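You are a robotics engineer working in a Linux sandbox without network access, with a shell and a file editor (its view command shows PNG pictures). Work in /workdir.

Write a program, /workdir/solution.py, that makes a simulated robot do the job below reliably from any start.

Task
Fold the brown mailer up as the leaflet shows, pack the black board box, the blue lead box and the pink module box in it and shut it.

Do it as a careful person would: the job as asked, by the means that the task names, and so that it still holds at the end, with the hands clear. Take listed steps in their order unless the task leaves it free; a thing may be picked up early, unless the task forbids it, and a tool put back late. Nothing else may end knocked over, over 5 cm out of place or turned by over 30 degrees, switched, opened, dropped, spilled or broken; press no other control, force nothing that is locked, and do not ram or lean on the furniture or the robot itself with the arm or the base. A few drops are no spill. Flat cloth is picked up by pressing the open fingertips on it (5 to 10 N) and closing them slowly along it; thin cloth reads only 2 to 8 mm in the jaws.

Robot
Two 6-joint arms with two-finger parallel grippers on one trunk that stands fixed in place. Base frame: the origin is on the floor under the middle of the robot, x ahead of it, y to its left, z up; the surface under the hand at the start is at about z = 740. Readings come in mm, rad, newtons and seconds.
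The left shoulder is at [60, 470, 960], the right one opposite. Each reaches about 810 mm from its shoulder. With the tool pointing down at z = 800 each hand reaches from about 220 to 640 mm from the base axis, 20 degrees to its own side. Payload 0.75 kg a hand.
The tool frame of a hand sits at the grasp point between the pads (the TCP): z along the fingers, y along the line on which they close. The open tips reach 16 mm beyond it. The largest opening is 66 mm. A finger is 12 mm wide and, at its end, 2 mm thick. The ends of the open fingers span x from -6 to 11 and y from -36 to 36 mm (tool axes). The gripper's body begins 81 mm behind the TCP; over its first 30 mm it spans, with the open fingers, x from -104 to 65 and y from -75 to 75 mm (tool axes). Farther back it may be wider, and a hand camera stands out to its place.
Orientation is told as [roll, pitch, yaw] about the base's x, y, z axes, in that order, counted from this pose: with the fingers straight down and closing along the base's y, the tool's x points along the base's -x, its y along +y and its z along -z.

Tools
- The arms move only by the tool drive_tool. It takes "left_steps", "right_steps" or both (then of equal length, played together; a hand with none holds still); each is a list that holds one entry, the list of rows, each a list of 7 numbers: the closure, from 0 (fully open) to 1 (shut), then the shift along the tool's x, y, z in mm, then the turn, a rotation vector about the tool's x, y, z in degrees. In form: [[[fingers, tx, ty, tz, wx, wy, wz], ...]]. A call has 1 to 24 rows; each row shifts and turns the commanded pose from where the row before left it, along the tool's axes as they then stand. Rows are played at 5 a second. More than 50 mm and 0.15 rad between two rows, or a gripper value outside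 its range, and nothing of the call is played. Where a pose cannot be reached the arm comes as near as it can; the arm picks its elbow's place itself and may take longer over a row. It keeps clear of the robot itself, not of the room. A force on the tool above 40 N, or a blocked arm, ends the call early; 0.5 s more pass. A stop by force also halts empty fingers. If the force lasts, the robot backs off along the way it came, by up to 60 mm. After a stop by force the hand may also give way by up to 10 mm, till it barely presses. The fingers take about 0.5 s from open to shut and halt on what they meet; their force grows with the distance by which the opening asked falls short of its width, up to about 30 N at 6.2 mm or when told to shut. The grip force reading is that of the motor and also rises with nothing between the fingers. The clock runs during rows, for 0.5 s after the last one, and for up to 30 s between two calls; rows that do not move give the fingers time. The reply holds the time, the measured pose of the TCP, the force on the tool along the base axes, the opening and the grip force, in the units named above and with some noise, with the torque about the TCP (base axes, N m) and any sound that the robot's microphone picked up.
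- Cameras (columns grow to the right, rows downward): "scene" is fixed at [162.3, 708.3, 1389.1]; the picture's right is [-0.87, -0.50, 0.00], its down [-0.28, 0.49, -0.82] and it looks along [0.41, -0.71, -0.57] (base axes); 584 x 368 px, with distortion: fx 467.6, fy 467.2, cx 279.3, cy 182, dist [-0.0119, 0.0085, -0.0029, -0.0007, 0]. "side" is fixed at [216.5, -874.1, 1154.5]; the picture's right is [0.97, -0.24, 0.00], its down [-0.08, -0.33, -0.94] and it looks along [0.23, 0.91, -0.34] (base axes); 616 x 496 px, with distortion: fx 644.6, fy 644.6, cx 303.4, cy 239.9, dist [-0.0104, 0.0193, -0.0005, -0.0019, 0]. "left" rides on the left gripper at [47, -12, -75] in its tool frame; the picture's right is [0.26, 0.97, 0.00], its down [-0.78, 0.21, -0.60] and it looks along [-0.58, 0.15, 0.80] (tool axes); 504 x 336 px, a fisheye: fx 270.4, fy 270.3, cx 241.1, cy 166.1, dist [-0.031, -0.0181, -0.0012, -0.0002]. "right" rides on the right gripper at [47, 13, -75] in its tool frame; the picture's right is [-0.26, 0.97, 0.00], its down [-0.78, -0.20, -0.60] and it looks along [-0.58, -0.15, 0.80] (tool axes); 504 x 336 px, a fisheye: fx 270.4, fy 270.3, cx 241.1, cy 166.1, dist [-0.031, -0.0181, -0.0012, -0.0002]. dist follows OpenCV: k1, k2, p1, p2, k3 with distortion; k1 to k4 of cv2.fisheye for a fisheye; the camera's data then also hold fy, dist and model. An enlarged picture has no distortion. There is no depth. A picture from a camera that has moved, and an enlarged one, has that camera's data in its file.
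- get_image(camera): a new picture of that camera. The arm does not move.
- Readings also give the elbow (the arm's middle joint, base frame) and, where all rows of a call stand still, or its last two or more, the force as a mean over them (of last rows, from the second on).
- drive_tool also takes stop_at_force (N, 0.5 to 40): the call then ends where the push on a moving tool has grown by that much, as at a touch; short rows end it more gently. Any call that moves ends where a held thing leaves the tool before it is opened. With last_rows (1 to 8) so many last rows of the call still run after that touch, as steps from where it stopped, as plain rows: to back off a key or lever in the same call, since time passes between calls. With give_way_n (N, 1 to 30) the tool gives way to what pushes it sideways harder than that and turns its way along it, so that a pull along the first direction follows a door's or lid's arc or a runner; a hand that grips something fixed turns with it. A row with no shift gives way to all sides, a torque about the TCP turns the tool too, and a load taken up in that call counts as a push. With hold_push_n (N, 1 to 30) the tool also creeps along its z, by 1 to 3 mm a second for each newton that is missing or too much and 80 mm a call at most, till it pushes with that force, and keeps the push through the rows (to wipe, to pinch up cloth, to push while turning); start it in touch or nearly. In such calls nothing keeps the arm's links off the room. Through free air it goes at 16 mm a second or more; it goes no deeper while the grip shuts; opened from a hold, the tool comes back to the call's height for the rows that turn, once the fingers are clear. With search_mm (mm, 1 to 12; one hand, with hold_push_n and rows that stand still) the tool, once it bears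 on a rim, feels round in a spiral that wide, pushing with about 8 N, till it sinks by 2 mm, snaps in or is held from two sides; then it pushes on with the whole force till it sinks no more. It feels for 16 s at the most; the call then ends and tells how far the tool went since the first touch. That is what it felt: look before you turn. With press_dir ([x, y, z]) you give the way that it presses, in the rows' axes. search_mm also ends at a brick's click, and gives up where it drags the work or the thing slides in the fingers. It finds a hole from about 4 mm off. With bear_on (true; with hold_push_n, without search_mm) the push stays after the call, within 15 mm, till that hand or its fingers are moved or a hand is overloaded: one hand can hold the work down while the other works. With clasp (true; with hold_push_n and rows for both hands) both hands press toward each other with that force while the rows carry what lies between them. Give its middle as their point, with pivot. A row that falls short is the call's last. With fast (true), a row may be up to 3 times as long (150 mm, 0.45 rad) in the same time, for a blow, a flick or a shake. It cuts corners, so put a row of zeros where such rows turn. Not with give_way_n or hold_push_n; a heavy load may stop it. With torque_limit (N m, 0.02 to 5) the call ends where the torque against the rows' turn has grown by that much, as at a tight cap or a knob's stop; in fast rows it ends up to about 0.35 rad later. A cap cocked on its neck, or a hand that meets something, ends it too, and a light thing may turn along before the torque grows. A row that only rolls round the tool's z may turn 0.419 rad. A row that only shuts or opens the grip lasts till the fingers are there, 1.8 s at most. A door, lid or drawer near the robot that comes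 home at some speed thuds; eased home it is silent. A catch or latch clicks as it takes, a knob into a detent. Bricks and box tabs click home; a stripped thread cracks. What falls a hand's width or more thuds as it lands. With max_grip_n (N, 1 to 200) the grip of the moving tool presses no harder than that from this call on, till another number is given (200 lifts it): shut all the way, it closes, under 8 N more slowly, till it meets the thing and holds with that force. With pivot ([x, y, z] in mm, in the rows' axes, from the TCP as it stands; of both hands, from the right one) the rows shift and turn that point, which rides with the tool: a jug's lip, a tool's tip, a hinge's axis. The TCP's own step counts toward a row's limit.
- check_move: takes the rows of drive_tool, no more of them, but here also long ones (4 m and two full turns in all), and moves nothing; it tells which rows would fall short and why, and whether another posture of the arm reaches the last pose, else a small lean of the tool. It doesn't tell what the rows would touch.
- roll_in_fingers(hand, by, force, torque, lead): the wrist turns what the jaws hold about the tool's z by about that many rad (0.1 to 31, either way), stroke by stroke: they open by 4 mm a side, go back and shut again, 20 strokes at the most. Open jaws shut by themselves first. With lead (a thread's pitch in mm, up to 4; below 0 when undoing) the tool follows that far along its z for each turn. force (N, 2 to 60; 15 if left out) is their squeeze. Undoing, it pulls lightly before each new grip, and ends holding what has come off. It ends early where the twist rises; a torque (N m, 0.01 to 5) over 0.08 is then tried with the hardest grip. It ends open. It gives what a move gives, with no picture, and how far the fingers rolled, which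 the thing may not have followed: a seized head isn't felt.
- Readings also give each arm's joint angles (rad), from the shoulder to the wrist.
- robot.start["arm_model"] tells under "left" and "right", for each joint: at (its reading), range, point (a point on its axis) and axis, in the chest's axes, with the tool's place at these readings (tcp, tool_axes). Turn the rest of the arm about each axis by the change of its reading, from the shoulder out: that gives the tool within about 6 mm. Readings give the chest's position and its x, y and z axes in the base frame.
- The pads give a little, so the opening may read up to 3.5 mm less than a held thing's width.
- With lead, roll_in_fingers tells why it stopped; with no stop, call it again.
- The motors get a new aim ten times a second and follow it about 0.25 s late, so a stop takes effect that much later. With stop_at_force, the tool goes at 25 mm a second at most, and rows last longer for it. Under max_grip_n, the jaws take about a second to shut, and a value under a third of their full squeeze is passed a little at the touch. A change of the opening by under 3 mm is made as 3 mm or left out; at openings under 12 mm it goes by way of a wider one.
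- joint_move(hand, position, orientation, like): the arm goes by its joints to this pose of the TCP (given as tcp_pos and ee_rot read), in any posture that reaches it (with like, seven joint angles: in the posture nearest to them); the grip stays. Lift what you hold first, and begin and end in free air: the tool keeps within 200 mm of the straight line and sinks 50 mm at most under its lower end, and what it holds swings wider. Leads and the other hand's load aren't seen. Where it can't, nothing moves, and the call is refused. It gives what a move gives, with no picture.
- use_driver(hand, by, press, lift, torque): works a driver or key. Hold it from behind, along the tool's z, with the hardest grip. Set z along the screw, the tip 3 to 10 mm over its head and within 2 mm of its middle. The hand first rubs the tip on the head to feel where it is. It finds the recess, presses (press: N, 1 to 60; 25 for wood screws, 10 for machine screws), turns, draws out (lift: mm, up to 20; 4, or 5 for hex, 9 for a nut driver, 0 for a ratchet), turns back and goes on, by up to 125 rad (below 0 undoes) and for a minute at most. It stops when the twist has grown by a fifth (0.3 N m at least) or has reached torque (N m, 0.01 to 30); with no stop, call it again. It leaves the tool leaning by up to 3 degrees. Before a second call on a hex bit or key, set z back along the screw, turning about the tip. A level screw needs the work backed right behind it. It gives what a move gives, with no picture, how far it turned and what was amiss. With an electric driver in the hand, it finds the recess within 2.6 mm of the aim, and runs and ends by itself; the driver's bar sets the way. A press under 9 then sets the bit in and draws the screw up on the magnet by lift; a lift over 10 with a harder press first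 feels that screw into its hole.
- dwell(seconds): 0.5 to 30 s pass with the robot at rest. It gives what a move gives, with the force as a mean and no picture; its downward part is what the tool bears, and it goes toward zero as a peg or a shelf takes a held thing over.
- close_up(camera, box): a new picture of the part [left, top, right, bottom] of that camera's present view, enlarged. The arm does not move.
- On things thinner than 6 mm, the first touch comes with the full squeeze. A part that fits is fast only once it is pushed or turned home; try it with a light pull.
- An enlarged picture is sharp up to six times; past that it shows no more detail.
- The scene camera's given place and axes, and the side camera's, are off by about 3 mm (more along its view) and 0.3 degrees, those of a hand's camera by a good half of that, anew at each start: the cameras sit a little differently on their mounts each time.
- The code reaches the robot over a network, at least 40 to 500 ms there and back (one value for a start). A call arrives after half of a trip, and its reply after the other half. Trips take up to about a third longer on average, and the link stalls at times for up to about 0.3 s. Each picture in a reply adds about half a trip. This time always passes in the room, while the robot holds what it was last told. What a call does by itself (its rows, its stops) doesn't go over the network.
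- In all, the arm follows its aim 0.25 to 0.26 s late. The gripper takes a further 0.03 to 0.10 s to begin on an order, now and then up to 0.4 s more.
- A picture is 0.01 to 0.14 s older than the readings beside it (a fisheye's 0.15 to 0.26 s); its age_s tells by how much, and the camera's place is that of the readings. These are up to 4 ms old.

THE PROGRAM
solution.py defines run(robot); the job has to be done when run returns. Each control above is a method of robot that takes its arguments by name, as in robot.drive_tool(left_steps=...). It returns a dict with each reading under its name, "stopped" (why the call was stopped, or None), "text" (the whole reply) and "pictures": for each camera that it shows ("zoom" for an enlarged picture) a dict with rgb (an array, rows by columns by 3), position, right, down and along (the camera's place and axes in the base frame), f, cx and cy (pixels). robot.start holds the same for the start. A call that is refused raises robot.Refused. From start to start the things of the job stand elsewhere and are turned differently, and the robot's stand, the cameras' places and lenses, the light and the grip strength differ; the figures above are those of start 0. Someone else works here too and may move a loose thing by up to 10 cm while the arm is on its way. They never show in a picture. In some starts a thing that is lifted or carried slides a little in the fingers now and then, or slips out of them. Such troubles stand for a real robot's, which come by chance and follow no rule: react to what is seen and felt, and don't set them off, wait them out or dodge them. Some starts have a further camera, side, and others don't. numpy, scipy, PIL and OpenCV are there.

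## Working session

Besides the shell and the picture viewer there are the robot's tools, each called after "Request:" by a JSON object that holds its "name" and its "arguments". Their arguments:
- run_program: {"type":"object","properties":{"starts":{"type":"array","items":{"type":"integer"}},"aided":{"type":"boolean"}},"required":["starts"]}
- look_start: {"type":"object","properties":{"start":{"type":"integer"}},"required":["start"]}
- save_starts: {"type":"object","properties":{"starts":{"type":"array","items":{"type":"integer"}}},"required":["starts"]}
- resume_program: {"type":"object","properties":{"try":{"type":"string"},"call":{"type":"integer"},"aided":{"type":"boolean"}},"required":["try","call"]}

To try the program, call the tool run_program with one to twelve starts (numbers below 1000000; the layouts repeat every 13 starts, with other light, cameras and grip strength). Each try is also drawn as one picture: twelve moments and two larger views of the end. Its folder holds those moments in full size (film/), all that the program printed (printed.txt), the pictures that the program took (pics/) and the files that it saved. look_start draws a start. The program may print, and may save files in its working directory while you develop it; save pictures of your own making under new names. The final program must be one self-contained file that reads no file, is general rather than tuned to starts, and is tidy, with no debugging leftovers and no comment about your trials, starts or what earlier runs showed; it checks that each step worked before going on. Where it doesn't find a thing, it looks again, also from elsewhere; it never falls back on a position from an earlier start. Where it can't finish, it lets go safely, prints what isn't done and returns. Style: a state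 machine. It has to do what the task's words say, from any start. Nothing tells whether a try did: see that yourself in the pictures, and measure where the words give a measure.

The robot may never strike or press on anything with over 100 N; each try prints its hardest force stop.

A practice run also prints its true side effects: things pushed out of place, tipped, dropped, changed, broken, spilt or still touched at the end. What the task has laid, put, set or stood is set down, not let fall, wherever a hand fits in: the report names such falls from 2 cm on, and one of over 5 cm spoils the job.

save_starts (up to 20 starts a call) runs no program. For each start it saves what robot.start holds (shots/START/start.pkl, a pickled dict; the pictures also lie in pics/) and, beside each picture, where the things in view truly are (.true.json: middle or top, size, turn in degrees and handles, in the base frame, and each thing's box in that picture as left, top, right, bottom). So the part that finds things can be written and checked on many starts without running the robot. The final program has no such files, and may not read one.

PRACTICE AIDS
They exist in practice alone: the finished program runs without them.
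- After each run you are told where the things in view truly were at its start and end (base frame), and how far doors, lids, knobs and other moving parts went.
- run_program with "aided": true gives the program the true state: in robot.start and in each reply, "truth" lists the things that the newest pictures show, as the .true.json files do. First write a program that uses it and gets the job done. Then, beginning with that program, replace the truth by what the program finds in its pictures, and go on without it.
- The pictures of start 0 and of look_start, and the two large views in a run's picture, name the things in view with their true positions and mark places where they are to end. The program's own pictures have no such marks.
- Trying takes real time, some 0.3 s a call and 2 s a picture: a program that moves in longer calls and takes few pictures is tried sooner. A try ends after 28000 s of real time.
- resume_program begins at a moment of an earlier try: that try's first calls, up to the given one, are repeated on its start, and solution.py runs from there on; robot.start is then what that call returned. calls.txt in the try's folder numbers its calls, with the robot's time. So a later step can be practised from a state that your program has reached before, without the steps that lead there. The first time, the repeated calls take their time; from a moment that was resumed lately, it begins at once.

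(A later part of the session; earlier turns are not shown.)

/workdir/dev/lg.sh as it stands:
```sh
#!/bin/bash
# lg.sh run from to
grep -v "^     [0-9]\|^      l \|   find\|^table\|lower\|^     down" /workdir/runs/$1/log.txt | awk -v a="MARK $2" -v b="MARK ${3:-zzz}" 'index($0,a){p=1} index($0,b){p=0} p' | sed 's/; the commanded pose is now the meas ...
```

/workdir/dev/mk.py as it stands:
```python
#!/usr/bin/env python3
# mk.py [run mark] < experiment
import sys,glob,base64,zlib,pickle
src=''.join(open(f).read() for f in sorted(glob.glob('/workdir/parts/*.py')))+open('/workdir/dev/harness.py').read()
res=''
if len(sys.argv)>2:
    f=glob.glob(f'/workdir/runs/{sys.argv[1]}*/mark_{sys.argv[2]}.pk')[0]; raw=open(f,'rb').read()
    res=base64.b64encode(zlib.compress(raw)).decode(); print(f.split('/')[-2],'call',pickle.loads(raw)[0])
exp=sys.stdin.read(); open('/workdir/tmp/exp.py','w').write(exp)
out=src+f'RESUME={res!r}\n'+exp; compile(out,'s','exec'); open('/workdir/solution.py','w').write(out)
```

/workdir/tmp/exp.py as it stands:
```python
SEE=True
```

Request:
{"name": "resume_program", "arguments": {"try": "074_start26", "call": 866, "aided": true}}

```text
start 26: the program ran to its end; ended at 1803 s after 98 calls; force stops 0; side effects: none; picture: runs/077_start26/film.png
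truly, at the start (base frame, mm): brown mailer middle [376.0, -58.0, 741.0], turned -78.0 degrees; black board box middle [497.0, -342.0, 749.0], turned -174.0 degrees; brown mailer inside top [380.0, -57.0, 743.0], turned -78.0 degrees; blue lead box middle [441.0, 276.0, 750.0], turned 47.0 degrees; pink module box middle [647.0, -234.0, 757.0], turned -85.0 degrees; brown mailer left wall top middle [342.0, 103.0, 741.0], turned to 0.0 degrees (shut 90.0, open 0.0); brown mailer left outer wall middle [349.0, 71.0, 741.0], turned to -0.0 degrees (shut 90.0, open 0.0); brown mailer left inner wall middle [335.0, 134.0, 741.0], turned to 0.0 degrees (shut 90.0, open 0.0); brown mailer left front ear middle [268.0, 46.0, 741.0], turned to -0.0 degrees (shut 90.0, open 0.0); brown mailer left back ear middle [432.0, 81.0, 741.0], turned to 0.0 degrees (shut 90.0, open 0.0); brown mailer right inner wall middle [417.0, -251.0, 741.0], turned to 0.0 degrees (shut 90.0, open 0.0); brown mailer right wall top middle [410.0, -219.0, 741.0], turned to 0.0 degrees (shut 90.0, open 0.0); brown mailer front wall middle [293.0, -76.0, 741.0], turned to 0.0 degrees (shut 90.0, open 0.0); brown mailer back wall middle [460.0, -40.0, 741.0], turned to -0.0 degrees (shut 90.0, open 0.0); brown mailer left lid wing middle [519.0, 88.0, 741.0], turned to 0.0 degrees (shut 90.0, open 0.0); brown mailer right outer wall middle [404.0, -188.0, 741.0], turned to -0.0 degrees (shut 90.0, open 0.0)
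truly, at the end (base frame, mm): brown mailer middle [423.0, -15.0, 741.0], turned -90.0 degrees; black board box middle [429.0, -68.0, 752.0], turned -175.0 degrees; brown mailer inside top [427.0, -15.0, 743.0], turned -90.0 degrees; blue lead box middle [432.0, 41.0, 753.0], turned -6.0 degrees; pink module box middle [425.0, -10.0, 760.0], turned -179.0 degrees; brown mailer right wall top middle [423.0, -115.0, 799.0], turned to 92.3 degrees (shut 90.0, open 0.0); brown mailer left wall top middle [423.0, 85.0, 799.0], turned to 93.6 degrees (shut 90.0, open 0.0); brown mailer right front ear middle [391.0, -115.0, 769.0], turned to 89.5 degrees (shut 90.0, open 0.0); brown mailer left front ear middle [391.0, 85.0, 769.0], turned to 89.7 degrees (shut 90.0, open 0.0); brown mailer right lid wing middle [424.0, -106.0, 776.0], turned to 91.1 degrees (shut 90.0, open 0.0); brown mailer left lid wing middle [423.0, 76.0, 776.0], turned to 93.1 degrees (shut 90.0, open 0.0); brown mailer right outer wall middle [423.0, -118.0, 771.0], turned to 89.5 degrees (shut 90.0, open 0.0); brown mailer right inner wall middle [423.0, -111.0, 771.0], turned to 87.0 degrees (shut 90.0, open 0.0); brown mailer left outer wall middle [423.0, 89.0, 771.0], turned to 89.5 degrees (shut 90.0, open 0.0); brown mailer left inner wall middle [423.0, 82.0, 771.0], turned to 85.7 degrees (shut 90.0, open 0.0); brown mailer lid middle [424.0, -15.0, 797.0], turned to 91.5 degrees (shut 90.0, open 0.0)
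truly, parts that move: brown mailer left wall top turns from 90 (shut) to 0 (open) degrees: 0 at the start, -0.8 to 98.8 on the way, 93.6 at the end; brown mailer left outer wall turns from 90 (shut) to 0 (open) degrees: -0 at the start, -2 to 90.4 on the way, 89.5 at the end; brown mailer left inner wall turns from 90 (shut) to 0 (open) degrees: 0 at the start, 0 to 110 on the way, 85.7 at the end; brown mailer left front ear turns from 90 (shut) to 0 (open) degrees: -0 at the start, -69.5 to 156.6 on the way, 89.7 at the end; brown mailer left back ear turns from 90 (shut) to 0 (open) degrees: 0 at the start, -74 to 150.8 on the way, 89.5 at the end; brown mailer right inner wall turns from 90 (shut) to 0 (open) degrees: 0 at the start, 0 to 107.1 on the way, 87 at the end; brown mailer right wall top turns from 90 (shut) to 0 (open) degrees: 0 at the start, -0.6 to 98.2 on the way, 92.3 at the end; brown mailer front wall turns from 90 (shut) to 0 (open) degrees: 0 at the start, -0.2 to 159.7 on the way, 89.4 at the end
ALL DONE
 .. lid1
```

```bash
cd /workdir; R=$(ls runs | tail -1); W=150 dev/lg.sh $R wing | grep -v "GLANCE\|glance\|items" | sed 's/ | .*//; s/, the commanded.*//; s/[LR][BF]E=[0-9]* //g; s/[LR][IOR]=[0-9]* //g; s/back=.. front=..//' | grep -v "^      r" | cut -c1-120
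```

```text
MARK wing_left1 866 t=0
     wing from 0 l [ 83.7 131.1 104.4] lag [ 0.6  0.4 -1. ] F [ 5.9 -2.2 -2.5] gap 0.0
  T 0 wing0 (420.0, -16.0, 741.0, 0.0, 0)  RR=92
     swept l [ 40.5  57.  112.2] lag [ 3.7 -2.2  4.8] F [-3.5  2.1  1.3] gap 0.0
  T 1 wing (420.0, -16.0, 741.0, 0.0, 0)  LW=156 lid=-3 RR=92
LOOK 901 423 -15 -0.3 err 1.9 -1.5 -0.3 lid=-2(-2) LW=95(93)
MARK lid1 901 t=1683
     grasp r [ 64.  -37.1 195.6] lag [ 0.8  2.9 -5.8] F [-4.2 -2.4  1.2] gap 1.9
     tuck r [ 24.1 -35.3 166.5] lag [ 0.3  4.7 -1. ] F [-2.4 -1.9  3. ] gap 1.9
  T 2 bent (422.0, -15.0, 741.0, 0.0, 0)  LW=93 lid=4 RW=91 tuck=93
LOOK 936 424 -17 0.5 err 2.0 -1.8 0.5 lid=3(1) tuck=52(54)
  T  (10, 75, 38, 0, -1.5, 3.5) (422.0, -14.0, 741.0, 0.0, 0)  LW=93 lid=11 RW=91 tuck=80
  T  (22, 95, 38, 0, 0, 5.5) (422.0, -14.0, 741.0, 0.0, 0)  LW=93 lid=27 RW=91 tuck=104
  T  (35, 116, 37, 3, 0.5, 6) (422.0, -14.0, 741.0, 0.0, 0)  LW=93 lid=37 RW=91 tuck=119
  T 3 (52, 120, 38, 22, 1.5, 5.5) (422.0, -14.0, 741.0, 0.0, 0)  LW=93 lid=53 RW=91 tuck=1
  T 4 (70, 118, 38, 38, 3, 4.5) (422.0, -14.0, 741.0, 0.0, 0)  LW=93 lid=72 RW=91 tuck=120
  T 5 (73, 56, 0, -1, 4) (422.0, -14.0, 741.0, 0.0, 0)  LW=93 lid=74 RW=91 tuck=101
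  T 6 (92, 60, -6, 0, 10) (422.0, -14.0, 741.0, 0.0, 0)  LW=93 lid=91 RW=91 tuck=88
LOOK 964 424 -17 0.2 err 1.2 -1.5 0.2 lid=95(92) tuck=83(88)
real 149.8613715171814
```

```bash
cd /workdir; cp -r parts tmp/parts_v6; echo "" | python3 dev/mk.py
```

```text
(no output)
```

Request:
{"name": "run_program", "arguments": {"starts": [33,34,40,42,43,44], "aided": true}}

```text
start 33: the program ran to its end; ended at 1689 s after 854 calls; force stops 0; side effects: none; picture: runs/078_start33/film.png
truly, at the start (base frame, mm): brown mailer middle [344.0, -89.0, 741.0], turned -66.0 degrees; black board box middle [668.0, -170.0, 749.0], turned -155.0 degrees; brown mailer inside top [347.0, -87.0, 743.0], turned -66.0 degrees; blue lead box middle [407.0, 271.0, 750.0], turned -6.0 degrees; pink module box middle [327.0, -406.0, 757.0], turned 159.0 degrees; brown mailer left back ear middle [370.0, 59.0, 741.0], turned to 0.0 degrees (shut 90.0, open 0.0); brown mailer left outer wall middle [290.0, 32.0, 741.0], turned to -0.0 degrees (shut 90.0, open 0.0); brown mailer left wall top middle [276.0, 62.0, 741.0], turned to 0.0 degrees (shut 90.0, open 0.0); brown mailer left inner wall middle [264.0, 91.0, 741.0], turned to 0.0 degrees (shut 90.0, open 0.0); brown mailer back wall middle [422.0, -54.0, 741.0], turned to -0.0 degrees (shut 90.0, open 0.0); brown mailer left lid wing middle [453.0, 84.0, 741.0], turned to 0.0 degrees (shut 90.0, open 0.0); brown mailer left front ear middle [216.0, -9.0, 741.0], turned to -0.0 degrees (shut 90.0, open 0.0); brown mailer right front ear middle [318.0, -237.0, 741.0], turned to -0.0 degrees (shut 90.0, open 0.0); brown mailer right wall top middle [411.0, -239.0, 741.0], turned to 0.0 degrees (shut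 90.0, open 0.0); brown mailer right inner wall middle [424.0, -268.0, 741.0], turned to 0.0 degrees (shut 90.0, open 0.0); brown mailer lid middle [498.0, -20.0, 741.0], turned to -0.0 degrees (shut 90.0, open 0.0)
truly, at the end (base frame, mm): brown mailer middle [411.0, -12.0, 741.0], turned -89.0 degrees; black board box middle [412.0, -64.0, 752.0], turned 1.0 degrees; brown mailer inside top [415.0, -12.0, 743.0], turned -89.0 degrees; blue lead box middle [420.0, 43.0, 753.0], turned -5.0 degrees; pink module box middle [418.0, -6.0, 760.0], turned 2.0 degrees; brown mailer right wall top middle [412.0, -113.0, 799.0], turned to 92.3 degrees (shut 90.0, open 0.0); brown mailer left wall top middle [409.0, 88.0, 799.0], turned to 91.4 degrees (shut 90.0, open 0.0); brown mailer right front ear middle [380.0, -113.0, 769.0], turned to 89.5 degrees (shut 90.0, open 0.0); brown mailer left front ear middle [377.0, 87.0, 769.0], turned to 89.5 degrees (shut 90.0, open 0.0); brown mailer right lid wing middle [413.0, -103.0, 776.0], turned to 93.6 degrees (shut 90.0, open 0.0); brown mailer right outer wall middle [412.0, -116.0, 771.0], turned to 89.5 degrees (shut 90.0, open 0.0); brown mailer right inner wall middle [412.0, -109.0, 771.0], turned to 86.9 degrees (shut 90.0, open 0.0); brown mailer left lid wing middle [410.0, 80.0, 776.0], turned to 90.0 degrees (shut 90.0, open 0.0); brown mailer left outer wall middle [409.0, 91.0, 771.0], turned to 89.5 degrees (shut 90.0, open 0.0); brown mailer left inner wall middle [409.0, 84.0, 771.0], turned to 87.9 degrees (shut 90.0, open 0.0); brown mailer lid middle [411.0, -12.0, 797.0], turned to 91.5 degrees (shut 90.0, open 0.0)
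truly, parts that move: brown mailer left back ear turns from 90 (shut) to 0 (open) degrees: 0 at the start, -70.7 to 150.4 on the way, 89.5 at the end; brown mailer left outer wall turns from 90 (shut) to 0 (open) degrees: -0 at the start, -0.5 to 90.4 on the way, 89.5 at the end; brown mailer left wall top turns from 90 (shut) to 0 (open) degrees: 0 at the start, -0.7 to 98.1 on the way, 91.4 at the end; brown mailer left inner wall turns from 90 (shut) to 0 (open) degrees: 0 at the start, -0.1 to 106.6 on the way, 87.9 at the end; brown mailer back wall turns from 90 (shut) to 0 (open) degrees: -0 at the start, -0.1 to 159.8 on the way, 91.3 at the end; brown mailer left lid wing turns from 90 (shut) to 0 (open) degrees: 0 at the start, -0.1 to 150.9 on the way, 90 at the end; brown mailer left front ear turns from 90 (shut) to 0 (open) degrees: -0 at the start, -69.2 to 155.3 on the way, 89.5 at the end; brown mailer right front ear turns from 90 (shut) to 0 (open) degrees: -0 at the start, -69.2 to 150.6 on the way, 89.5 at the end
ALL DONE
 .. lid1

start 34: the program ran to its end; ended at 1806 s after 939 calls; force stops 0; side effects: none; picture: runs/078_start34/film.png
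truly, at the start (base frame, mm): brown mailer middle [357.0, -28.0, 741.0], turned -60.0 degrees; black board box middle [362.0, -307.0, 749.0], turned -28.0 degrees; brown mailer inside top [360.0, -26.0, 743.0], turned -60.0 degrees; blue lead box middle [461.0, 249.0, 750.0], turned -11.0 degrees; pink module box middle [526.0, -339.0, 757.0], turned 49.0 degrees; brown mailer right inner wall middle [456.0, -198.0, 741.0], turned to 0.0 degrees (shut 90.0, open 0.0); brown mailer right wall top middle [440.0, -170.0, 741.0], turned to 0.0 degrees (shut 90.0, open 0.0); brown mailer right front ear middle [347.0, -178.0, 741.0], turned to -0.0 degrees (shut 90.0, open 0.0); brown mailer left outer wall middle [290.0, 86.0, 741.0], turned to -0.0 degrees (shut 90.0, open 0.0); brown mailer right outer wall middle [424.0, -143.0, 741.0], turned to -0.0 degrees (shut 90.0, open 0.0); brown mailer left wall top middle [273.0, 114.0, 741.0], turned to 0.0 degrees (shut 90.0, open 0.0); brown mailer left front ear middle [221.0, 37.0, 741.0], turned to -0.0 degrees (shut 90.0, open 0.0); brown mailer left inner wall middle [257.0, 141.0, 741.0], turned to 0.0 degrees (shut 90.0, open 0.0); brown mailer left back ear middle [366.0, 122.0, 741.0], turned to 0.0 degrees (shut 90.0, open 0.0); brown mailer front wall middle [283.0, -71.0, 741.0], turned to 0.0 degrees (shut 90.0, open 0.0); brown mailer back wall middle [431.0, 15.0, 741.0], turned to -0.0 degrees (shut 90.0, open 0.0)
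truly, at the end (base frame, mm): brown mailer middle [422.0, -18.0, 741.0], turned -88.0 degrees; black board box middle [435.0, -63.0, 752.0], turned 4.0 degrees; brown mailer inside top [426.0, -17.0, 743.0], turned -88.0 degrees; blue lead box middle [429.0, 43.0, 753.0], turned 0.0 degrees; pink module box middle [425.0, -8.0, 760.0], turned -177.0 degrees; brown mailer left wall top middle [418.0, 83.0, 799.0], turned to 94.1 degrees (shut 90.0, open 0.0); brown mailer right wall top middle [426.0, -118.0, 799.0], turned to 92.4 degrees (shut 90.0, open 0.0); brown mailer right front ear middle [394.0, -119.0, 769.0], turned to 89.5 degrees (shut 90.0, open 0.0); brown mailer left front ear middle [387.0, 81.0, 769.0], turned to 89.7 degrees (shut 90.0, open 0.0); brown mailer right lid wing middle [426.0, -109.0, 776.0], turned to 91.0 degrees (shut 90.0, open 0.0); brown mailer left lid wing middle [419.0, 74.0, 776.0], turned to 89.8 degrees (shut 90.0, open 0.0); brown mailer right outer wall middle [426.0, -121.0, 771.0], turned to 89.5 degrees (shut 90.0, open 0.0); brown mailer left outer wall middle [418.0, 86.0, 771.0], turned to 89.6 degrees (shut 90.0, open 0.0); brown mailer right inner wall middle [426.0, -114.0, 771.0], turned to 86.9 degrees (shut 90.0, open 0.0); brown mailer left inner wall middle [419.0, 79.0, 771.0], turned to 85.2 degrees (shut 90.0, open 0.0); brown mailer lid middle [423.0, -18.0, 797.0], turned to 91.5 degrees (shut 90.0, open 0.0)
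truly, parts that move: brown mailer right inner wall turns from 90 (shut) to 0 (open) degrees: 0 at the start, -0.1 to 109.4 on the way, 86.9 at the end; brown mailer right wall top turns from 90 (shut) to 0 (open) degrees: 0 at the start, -0.2 to 99 on the way, 92.4 at the end; brown mailer right front ear turns from 90 (shut) to 0 (open) degrees: -0 at the start, -48.2 to 148 on the way, 89.5 at the end; brown mailer left outer wall turns from 90 (shut) to 0 (open) degrees: -0 at the start, -0 to 90.4 on the way, 89.6 at the end; brown mailer right outer wall turns from 90 (shut) to 0 (open) degrees: -0 at the start, -0 to 90.5 on the way, 89.5 at the end; brown mailer left wall top turns from 90 (shut) to 0 (open) degrees: 0 at the start, -0.8 to 98 on the way, 94.1 at the end; brown mailer left front ear turns from 90 (shut) to 0 (open) degrees: -0 at the start, -48.2 to 156.4 on the way, 89.7 at the end; brown mailer left inner wall turns from 90 (shut) to 0 (open) degrees: 0 at the start, -0.1 to 109.8 on the way, 85.2 at the end
trouble: the place [483. -53. 984.] is out of reach
ALL DONE
lid2 .. lid2

start 40: the program ran to its end; ended at 1752 s after 823 calls; force stops 0; side effects: none; picture: runs/078_start40/film.png
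truly, at the start (base frame, mm): brown mailer middle [353.0, -75.0, 741.0], turned -102.0 degrees; black board box middle [588.0, -415.0, 749.0], turned -79.0 degrees; brown mailer inside top [357.0, -76.0, 743.0], turned -102.0 degrees; blue lead box middle [612.0, 225.0, 750.0], turned 164.0 degrees; pink module box middle [500.0, -315.0, 757.0], turned -111.0 degrees; brown mailer left outer wall middle [381.0, 54.0, 741.0], turned to -0.0 degrees (shut 90.0, open 0.0); brown mailer left wall top middle [387.0, 86.0, 741.0], turned to 0.0 degrees (shut 90.0, open 0.0); brown mailer left front ear middle [297.0, 64.0, 741.0], turned to -0.0 degrees (shut 90.0, open 0.0); brown mailer left inner wall middle [394.0, 117.0, 741.0], turned to 0.0 degrees (shut 90.0, open 0.0); brown mailer right back ear middle [409.0, -215.0, 741.0], turned to 0.0 degrees (shut 90.0, open 0.0); brown mailer right inner wall middle [312.0, -267.0, 741.0], turned to 0.0 degrees (shut 90.0, open 0.0); brown mailer right wall top middle [318.0, -236.0, 741.0], turned to 0.0 degrees (shut 90.0, open 0.0); brown mailer left back ear middle [461.0, 29.0, 741.0], turned to 0.0 degrees (shut 90.0, open 0.0); brown mailer right outer wall middle [325.0, -205.0, 741.0], turned to -0.0 degrees (shut 90.0, open 0.0); brown mailer right lid wing middle [496.0, -221.0, 741.0], turned to 0.0 degrees (shut 90.0, open 0.0); brown mailer front wall middle [269.0, -57.0, 741.0], turned to 0.0 degrees (shut 90.0, open 0.0)
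truly, at the end (base frame, mm): brown mailer middle [406.0, -17.0, 741.0], turned -88.0 degrees; black board box middle [416.0, -67.0, 752.0], turned -173.0 degrees; brown mailer inside top [410.0, -17.0, 743.0], turned -88.0 degrees; blue lead box middle [409.0, 39.0, 753.0], turned -180.0 degrees; pink module box middle [412.0, -15.0, 760.0], turned -177.0 degrees; brown mailer left wall top middle [402.0, 83.0, 799.0], turned to 93.9 degrees (shut 90.0, open 0.0); brown mailer right wall top middle [410.0, -117.0, 799.0], turned to 92.4 degrees (shut 90.0, open 0.0); brown mailer right front ear middle [378.0, -119.0, 769.0], turned to 89.5 degrees (shut 90.0, open 0.0); brown mailer left front ear middle [370.0, 81.0, 769.0], turned to 89.6 degrees (shut 90.0, open 0.0); brown mailer right lid wing middle [410.0, -108.0, 776.0], turned to 92.1 degrees (shut 90.0, open 0.0); brown mailer left lid wing middle [403.0, 73.0, 776.0], turned to 93.8 degrees (shut 90.0, open 0.0); brown mailer right outer wall middle [410.0, -121.0, 771.0], turned to 89.5 degrees (shut 90.0, open 0.0); brown mailer left outer wall middle [402.0, 86.0, 771.0], turned to 89.5 degrees (shut 90.0, open 0.0); brown mailer right inner wall middle [410.0, -114.0, 771.0], turned to 86.9 degrees (shut 90.0, open 0.0); brown mailer left inner wall middle [402.0, 79.0, 771.0], turned to 85.4 degrees (shut 90.0, open 0.0); brown mailer lid middle [407.0, -17.0, 797.0], turned to 91.5 degrees (shut 90.0, open 0.0)
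truly, parts that move: brown mailer left outer wall turns from 90 (shut) to 0 (open) degrees: -0 at the start, -0.1 to 90.6 on the way, 89.5 at the end; brown mailer left wall top turns from 90 (shut) to 0 (open) degrees: 0 at the start, -0.7 to 98.7 on the way, 93.9 at the end; brown mailer left front ear turns from 90 (shut) to 0 (open) degrees: -0 at the start, -72 to 154.9 on the way, 89.6 at the end; brown mailer left inner wall turns from 90 (shut) to 0 (open) degrees: 0 at the start, 0 to 107 on the way, 85.4 at the end; brown mailer right back ear turns from 90 (shut) to 0 (open) degrees: 0 at the start, -72.5 to 152.1 on the way, 89.5 at the end; brown mailer right inner wall turns from 90 (shut) to 0 (open) degrees: 0 at the start, 0 to 109.1 on the way, 86.9 at the end; brown mailer right wall top turns from 90 (shut) to 0 (open) degrees: 0 at the start, -0.5 to 98.9 on the way, 92.4 at the end; brown mailer left back ear turns from 90 (shut) to 0 (open) degrees: 0 at the start, -72.5 to 151.5 on the way, 89.5 at the end
ALL DONE
 .. lid1

start 42: the program ran to its end; ended at 1789 s after 878 calls; force stops 0; side effects: none; picture: runs/078_start42/film.png
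truly, at the start (base frame, mm): brown mailer middle [319.0, -11.0, 741.0], turned -89.0 degrees; black board box middle [348.0, -380.0, 749.0], turned 141.0 degrees; brown mailer inside top [323.0, -11.0, 743.0], turned -89.0 degrees; blue lead box middle [452.0, 225.0, 750.0], turned -5.0 degrees; pink module box middle [465.0, -290.0, 757.0], turned -82.0 degrees; brown mailer right inner wall middle [321.0, -208.0, 741.0], turned to 0.0 degrees (shut 90.0, open 0.0); brown mailer right wall top middle [321.0, -176.0, 741.0], turned to 0.0 degrees (shut 90.0, open 0.0); brown mailer right outer wall middle [320.0, -143.0, 741.0], turned to -0.0 degrees (shut 90.0, open 0.0); brown mailer right back ear middle [404.0, -135.0, 741.0], turned to 0.0 degrees (shut 90.0, open 0.0); brown mailer right front ear middle [236.0, -137.0, 741.0], turned to -0.0 degrees (shut 90.0, open 0.0); brown mailer right lid wing middle [491.0, -123.0, 741.0], turned to 0.0 degrees (shut 90.0, open 0.0); brown mailer front wall middle [234.0, -12.0, 741.0], turned to 0.0 degrees (shut 90.0, open 0.0); brown mailer left outer wall middle [318.0, 122.0, 741.0], turned to -0.0 degrees (shut 90.0, open 0.0); brown mailer left front ear middle [234.0, 113.0, 741.0], turned to -0.0 degrees (shut 90.0, open 0.0); brown mailer left wall top middle [318.0, 154.0, 741.0], turned to 0.0 degrees (shut 90.0, open 0.0); brown mailer back wall middle [405.0, -10.0, 741.0], turned to -0.0 degrees (shut 90.0, open 0.0)
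truly, at the end (base frame, mm): brown mailer middle [419.0, -18.0, 741.0], turned -87.0 degrees; black board box middle [428.0, -73.0, 752.0], turned -172.0 degrees; brown mailer inside top [423.0, -18.0, 743.0], turned -87.0 degrees; blue lead box middle [424.0, 38.0, 753.0], turned 1.0 degrees; pink module box middle [421.0, -16.0, 760.0], turned -176.0 degrees; brown mailer left wall top middle [413.0, 82.0, 799.0], turned to 93.5 degrees (shut 90.0, open 0.0); brown mailer right wall top middle [425.0, -119.0, 799.0], turned to 92.5 degrees (shut 90.0, open 0.0); brown mailer left front ear middle [381.0, 79.0, 769.0], turned to 89.7 degrees (shut 90.0, open 0.0); brown mailer right front ear middle [393.0, -120.0, 769.0], turned to 89.5 degrees (shut 90.0, open 0.0); brown mailer left lid wing middle [414.0, 72.0, 776.0], turned to 94.1 degrees (shut 90.0, open 0.0); brown mailer left outer wall middle [413.0, 85.0, 771.0], turned to 89.5 degrees (shut 90.0, open 0.0); brown mailer left inner wall middle [413.0, 78.0, 771.0], turned to 85.8 degrees (shut 90.0, open 0.0); brown mailer right lid wing middle [425.0, -109.0, 776.0], turned to 92.9 degrees (shut 90.0, open 0.0); brown mailer right outer wall middle [425.0, -122.0, 771.0], turned to 89.5 degrees (shut 90.0, open 0.0); brown mailer right inner wall middle [425.0, -115.0, 771.0], turned to 86.8 degrees (shut 90.0, open 0.0); brown mailer lid middle [419.0, -18.0, 797.0], turned to 91.5 degrees (shut 90.0, open 0.0)
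truly, parts that move: brown mailer right inner wall turns from 90 (shut) to 0 (open) degrees: 0 at the start, 0 to 106.7 on the way, 86.8 at the end; brown mailer right wall top turns from 90 (shut) to 0 (open) degrees: 0 at the start, -0.2 to 99 on the way, 92.5 at the end; brown mailer right outer wall turns from 90 (shut) to 0 (open) degrees: -0 at the start, -0 to 90.5 on the way, 89.5 at the end; brown mailer right back ear turns from 90 (shut) to 0 (open) degrees: 0 at the start, -70.1 to 152 on the way, 89.5 at the end; brown mailer right front ear turns from 90 (shut) to 0 (open) degrees: -0 at the start, -68.9 to 149.7 on the way, 89.5 at the end; brown mailer right lid wing turns from 90 (shut) to 0 (open) degrees: 0 at the start, -36.4 to 155.7 on the way, 92.9 at the end; brown mailer front wall turns from 90 (shut) to 0 (open) degrees: 0 at the start, 0 to 159.5 on the way, 89.4 at the end; brown mailer left outer wall turns from 90 (shut) to 0 (open) degrees: -0 at the start, -0.9 to 90.5 on the way, 89.5 at the end
ALL DONE
 .. lid1

start 43: the program ran to its end; ended at 2011 s after 939 calls; force stops 0; side effects: none; picture: runs/078_start43/film.png
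truly, at the start (base frame, mm): brown mailer middle [398.0, -119.0, 741.0], turned -111.0 degrees; black board box middle [574.0, -362.0, 749.0], turned -156.0 degrees; brown mailer inside top [401.0, -120.0, 743.0], turned -111.0 degrees; blue lead box middle [557.0, 314.0, 750.0], turned -136.0 degrees; pink module box middle [446.0, -351.0, 757.0], turned 108.0 degrees; brown mailer right inner wall middle [328.0, -303.0, 741.0], turned to 0.0 degrees (shut 90.0, open 0.0); brown mailer right wall top middle [339.0, -273.0, 741.0], turned to 0.0 degrees (shut 90.0, open 0.0); brown mailer left front ear middle [363.0, 28.0, 741.0], turned to -0.0 degrees (shut 90.0, open 0.0); brown mailer right back ear middle [432.0, -265.0, 741.0], turned to 0.0 degrees (shut 90.0, open 0.0); brown mailer right outer wall middle [351.0, -243.0, 741.0], turned to -0.0 degrees (shut 90.0, open 0.0); brown mailer front wall middle [318.0, -89.0, 741.0], turned to 0.0 degrees (shut 90.0, open 0.0); brown mailer right lid wing middle [517.0, -285.0, 741.0], turned to 0.0 degrees (shut 90.0, open 0.0); brown mailer left outer wall middle [445.0, 5.0, 741.0], turned to -0.0 degrees (shut 90.0, open 0.0); brown mailer right front ear middle [275.0, -206.0, 741.0], turned to -0.0 degrees (shut 90.0, open 0.0); brown mailer left wall top middle [456.0, 35.0, 741.0], turned to 0.0 degrees (shut 90.0, open 0.0); brown mailer left inner wall middle [467.0, 65.0, 741.0], turned to 0.0 degrees (shut 90.0, open 0.0)
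truly, at the end (base frame, mm): brown mailer middle [416.0, -25.0, 741.0], turned -88.0 degrees; black board box middle [423.0, -77.0, 752.0], turned 6.0 degrees; brown mailer inside top [420.0, -25.0, 743.0], turned -88.0 degrees; blue lead box middle [412.0, 31.0, 753.0], turned -177.0 degrees; pink module box middle [419.0, -24.0, 760.0], turned -177.0 degrees; brown mailer left wall top middle [411.0, 75.0, 799.0], turned to 93.7 degrees (shut 90.0, open 0.0); brown mailer right wall top middle [420.0, -125.0, 799.0], turned to 92.4 degrees (shut 90.0, open 0.0); brown mailer right front ear middle [388.0, -126.0, 769.0], turned to 89.5 degrees (shut 90.0, open 0.0); brown mailer left front ear middle [379.0, 73.0, 769.0], turned to 89.7 degrees (shut 90.0, open 0.0); brown mailer right lid wing middle [420.0, -117.0, 776.0], turned to 90.4 degrees (shut 90.0, open 0.0); brown mailer left lid wing middle [412.0, 66.0, 776.0], turned to 93.7 degrees (shut 90.0, open 0.0); brown mailer right outer wall middle [420.0, -129.0, 771.0], turned to 89.5 degrees (shut 90.0, open 0.0); brown mailer left outer wall middle [411.0, 78.0, 771.0], turned to 89.5 degrees (shut 90.0, open 0.0); brown mailer right inner wall middle [420.0, -121.0, 771.0], turned to 86.9 degrees (shut 90.0, open 0.0); brown mailer left inner wall middle [411.0, 71.0, 771.0], turned to 85.6 degrees (shut 90.0, open 0.0); brown mailer lid middle [416.0, -25.0, 797.0], turned to 91.5 degrees (shut 90.0, open 0.0)
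truly, parts that move: brown mailer right inner wall turns from 90 (shut) to 0 (open) degrees: 0 at the start, 0 to 107.7 on the way, 86.9 at the end; brown mailer right wall top turns from 90 (shut) to 0 (open) degrees: 0 at the start, -0.3 to 98.8 on the way, 92.4 at the end; brown mailer left front ear turns from 90 (shut) to 0 (open) degrees: -0 at the start, -70.4 to 157.4 on the way, 89.7 at the end; brown mailer right back ear turns from 90 (shut) to 0 (open) degrees: 0 at the start, -73.6 to 145.7 on the way, 89.5 at the end; brown mailer right outer wall turns from 90 (shut) to 0 (open) degrees: -0 at the start, -0.1 to 90.5 on the way, 89.5 at the end; brown mailer front wall turns from 90 (shut) to 0 (open) degrees: 0 at the start, -0.1 to 160 on the way, 89.4 at the end; brown mailer right lid wing turns from 90 (shut) to 0 (open) degrees: 0 at the start, -36.6 to 151.5 on the way, 90.4 at the end; brown mailer left outer wall turns from 90 (shut) to 0 (open) degrees: -0 at the start, -3.2 to 90.6 on the way, 89.5 at the end
ALL DONE
wing_right2 .. lid1

start 44: the program ran to its end; ended at 1785 s after 870 calls; force stops 0; side effects: none; picture: runs/078_start44/film.png
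truly, at the start (base frame, mm): brown mailer middle [322.0, 14.0, 741.0], turned -84.0 degrees; black board box middle [491.0, -435.0, 749.0], turned 21.0 degrees; brown mailer inside top [326.0, 15.0, 743.0], turned -84.0 degrees; blue lead box middle [567.0, 263.0, 750.0], turned -77.0 degrees; pink module box middle [413.0, -306.0, 757.0], turned 126.0 degrees; brown mailer left outer wall middle [308.0, 146.0, 741.0], turned to -0.0 degrees (shut 90.0, open 0.0); brown mailer left back ear middle [393.0, 147.0, 741.0], turned to 0.0 degrees (shut 90.0, open 0.0); brown mailer left wall top middle [305.0, 178.0, 741.0], turned to 0.0 degrees (shut 90.0, open 0.0); brown mailer left inner wall middle [302.0, 210.0, 741.0], turned to 0.0 degrees (shut 90.0, open 0.0); brown mailer left front ear middle [225.0, 130.0, 741.0], turned to -0.0 degrees (shut 90.0, open 0.0); brown mailer back wall middle [407.0, 23.0, 741.0], turned to -0.0 degrees (shut 90.0, open 0.0); brown mailer front wall middle [237.0, 6.0, 741.0], turned to 0.0 degrees (shut 90.0, open 0.0); brown mailer left lid wing middle [480.0, 144.0, 741.0], turned to 0.0 degrees (shut 90.0, open 0.0); brown mailer lid middle [490.0, 32.0, 741.0], turned to -0.0 degrees (shut 90.0, open 0.0); brown mailer right inner wall middle [342.0, -181.0, 741.0], turned to 0.0 degrees (shut 90.0, open 0.0); brown mailer right wall top middle [339.0, -150.0, 741.0], turned to 0.0 degrees (shut 90.0, open 0.0)
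truly, at the end (base frame, mm): brown mailer middle [412.0, -14.0, 741.0], turned -87.0 degrees; black board box middle [422.0, -64.0, 752.0], turned 6.0 degrees; brown mailer inside top [416.0, -13.0, 743.0], turned -87.0 degrees; blue lead box middle [420.0, 41.0, 753.0], turned 179.0 degrees; pink module box middle [418.0, -10.0, 760.0], turned -177.0 degrees; brown mailer left wall top middle [407.0, 87.0, 799.0], turned to 93.1 degrees (shut 90.0, open 0.0); brown mailer right wall top middle [417.0, -114.0, 799.0], turned to 92.5 degrees (shut 90.0, open 0.0); brown mailer left front ear middle [375.0, 85.0, 769.0], turned to 89.6 degrees (shut 90.0, open 0.0); brown mailer right front ear middle [385.0, -115.0, 769.0], turned to 89.5 degrees (shut 90.0, open 0.0); brown mailer left lid wing middle [408.0, 78.0, 776.0], turned to 90.5 degrees (shut 90.0, open 0.0); brown mailer right lid wing middle [417.0, -104.0, 776.0], turned to 94.5 degrees (shut 90.0, open 0.0); brown mailer left outer wall middle [406.0, 90.0, 771.0], turned to 89.5 degrees (shut 90.0, open 0.0); brown mailer left inner wall middle [407.0, 83.0, 771.0], turned to 86.2 degrees (shut 90.0, open 0.0); brown mailer right outer wall middle [417.0, -117.0, 771.0], turned to 89.5 degrees (shut 90.0, open 0.0); brown mailer right inner wall middle [417.0, -110.0, 771.0], turned to 86.8 degrees (shut 90.0, open 0.0); brown mailer lid middle [413.0, -14.0, 797.0], turned to 91.5 degrees (shut 90.0, open 0.0)
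truly, parts that move: brown mailer left outer wall turns from 90 (shut) to 0 (open) degrees: -0 at the start, -1.6 to 90.5 on the way, 89.5 at the end; brown mailer left back ear turns from 90 (shut) to 0 (open) degrees: 0 at the start, -72.1 to 148.3 on the way, 89.5 at the end; brown mailer left wall top turns from 90 (shut) to 0 (open) degrees: 0 at the start, -0.7 to 98.6 on the way, 93.1 at the end; brown mailer left inner wall turns from 90 (shut) to 0 (open) degrees: 0 at the start, 0 to 105.4 on the way, 86.2 at the end; brown mailer left front ear turns from 90 (shut) to 0 (open) degrees: -0 at the start, -70.2 to 156.9 on the way, 89.6 at the end; brown mailer back wall turns from 90 (shut) to 0 (open) degrees: -0 at the start, -0.1 to 160.3 on the way, 91.3 at the end; brown mailer front wall turns from 90 (shut) to 0 (open) degrees: 0 at the start, 0 to 159.9 on the way, 89.4 at the end; brown mailer left lid wing turns from 90 (shut) to 0 (open) degrees: 0 at the start, 0 to 151.6 on the way, 90.5 at the end
ALL DONE
handle2 .. lid1
```

```bash
cd /workdir; f(){ W=140 dev/lg.sh 078_start$1 $2 $3 | grep -v "GLANCE\|glance\|seat\|items\|^      r" | sed 's/ | .*//; s/, the commanded.*//'; }; f 34 lid1 | head -12; f 43 wing_right1 wing_left1; f 44 handle1 back_wall1; for s in 33 34 40 42 43 44; do echo $s $(grep -A1 "  bent" runs/078_start$s/log.txt | grep LOOK | grep -o "[LR][RI]=[0-9-]*([0-9-]*)" | grep -o "(.*)") $(grep "  pinch" runs/078_start$s/log.txt | grep -o "gap.*") $(grep -o "[LR]W=[0-9]*([0-9]*)" runs/078_start$s/log.txt | tail -2)  $(grep -o "front=[0-9]*([0-9]*)" runs/078_start$s/log.txt | sed -n 3p); done
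```

```text
MARK lid1 856 t=1649
TROUBLE the place [483. -53. 984.] is out of reach ['do_lid', 'crease_tuck', 'move', 'plan', 'leg']
MARK recover1 869 t=1664
LOOK 885 417 -16 1.6 err -4.4 2.7 -0.4 lid=-3(-1) tuck=1(0)
MARK lid2 885 t=1684
     grasp r [ 62.6 -39.3 200.2] lag [-0.3  0.7 -1.1] F [-4.4 -2.7  1.6] gap 1.8
     tuck r [ 21.3 -40.2 166.3] lag [-0.4 -0.2 -1.8] F [-2.2 -3.5  3.8] gap 1.8
LOOK 918 417 -15 2.0 err -4.9 3.2 0.0 lid=0(1) tuck=54(55)
LOOK 939 418 -15 1.9 err -4.4 3.1 -0.1 lid=92(92) tuck=84(88)
real 1255.8447411060333
MARK wing_right1 786 t=1646
     wing from -4 r [  87.1 -127.8  110.9] lag [2.3 0.7 4.4] F [ 0.4  0.7 -2.6] gap 0.0
     swept r [ 33.6 -58.9 103. ] lag [-1.6  0.3 -3.5] F [-4.4 -1.8  0.9] gap 0.0
LOOK 819 413 -25 2.0 err 1.9 -0.3 0.0 lid=-1(-1) RW=73(74)
MARK wing_right2 819 t=1721
     wing from 73 r [  27.1 -121.9  108.3] lag [-0.6  0.6  0.8] F [ 2.4  0.6 -2.3] gap 0.0
     swept r [ 41.3 -62.6 107.2] lag [ 4.6 -3.4  0. ] F [-3.3 -2.3  0.9] gap 0.0
LOOK 852 414 -26 2.1 err 2.1 -1.0 0.1 lid=-1(-1) RW=91(91)
MARK handle1 121 t=148
     met 0.6 r [ 177.2 -142.     0.7] lag [ 0.1 -1.1  1.5] F [ -8.  -17.3  10.6] gap 66.0
LOOK 153 335 -19 1.5 err 3.9 -0.3 -0.5 RW=13(12) |
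MARK handle2 153 t=204
     met 1.4 r [ 177.  -139.3    0.6] lag [-0.2  1.6  0.9] F [ -7.6 -15.6  11.1] gap 66.0
LOOK 184 337 -21 1.6 err 3.7 0.2 -0.4 RW=47(48) |
33 (58) (11) (55) (23) gap 8.6 gap 8.7 RW=95(94) LW=90(90) front=96(96)
34 (58) (8) (57) (25) gap 8.6 gap 8.6 RW=93(91) LW=89(90) front=91(92)
40 (58) (13) (58) (24) gap 8.8 gap 9.4 RW=95(92) LW=95(94) front=96(96)
42 (58) (10) (56) (22) gap 9.0 gap 14.1 gap 8.7 RW=91(93) LW=94(94) front=95(96)
43 (58) (17) (58) (22) gap 8.5 gap 8.6 RW=91(91) LW=96(94) front=96(96)
44 (55) (14) (58) (24) gap 8.9 gap 8.9 RW=96(95) LW=92(91) front=96(96)
```

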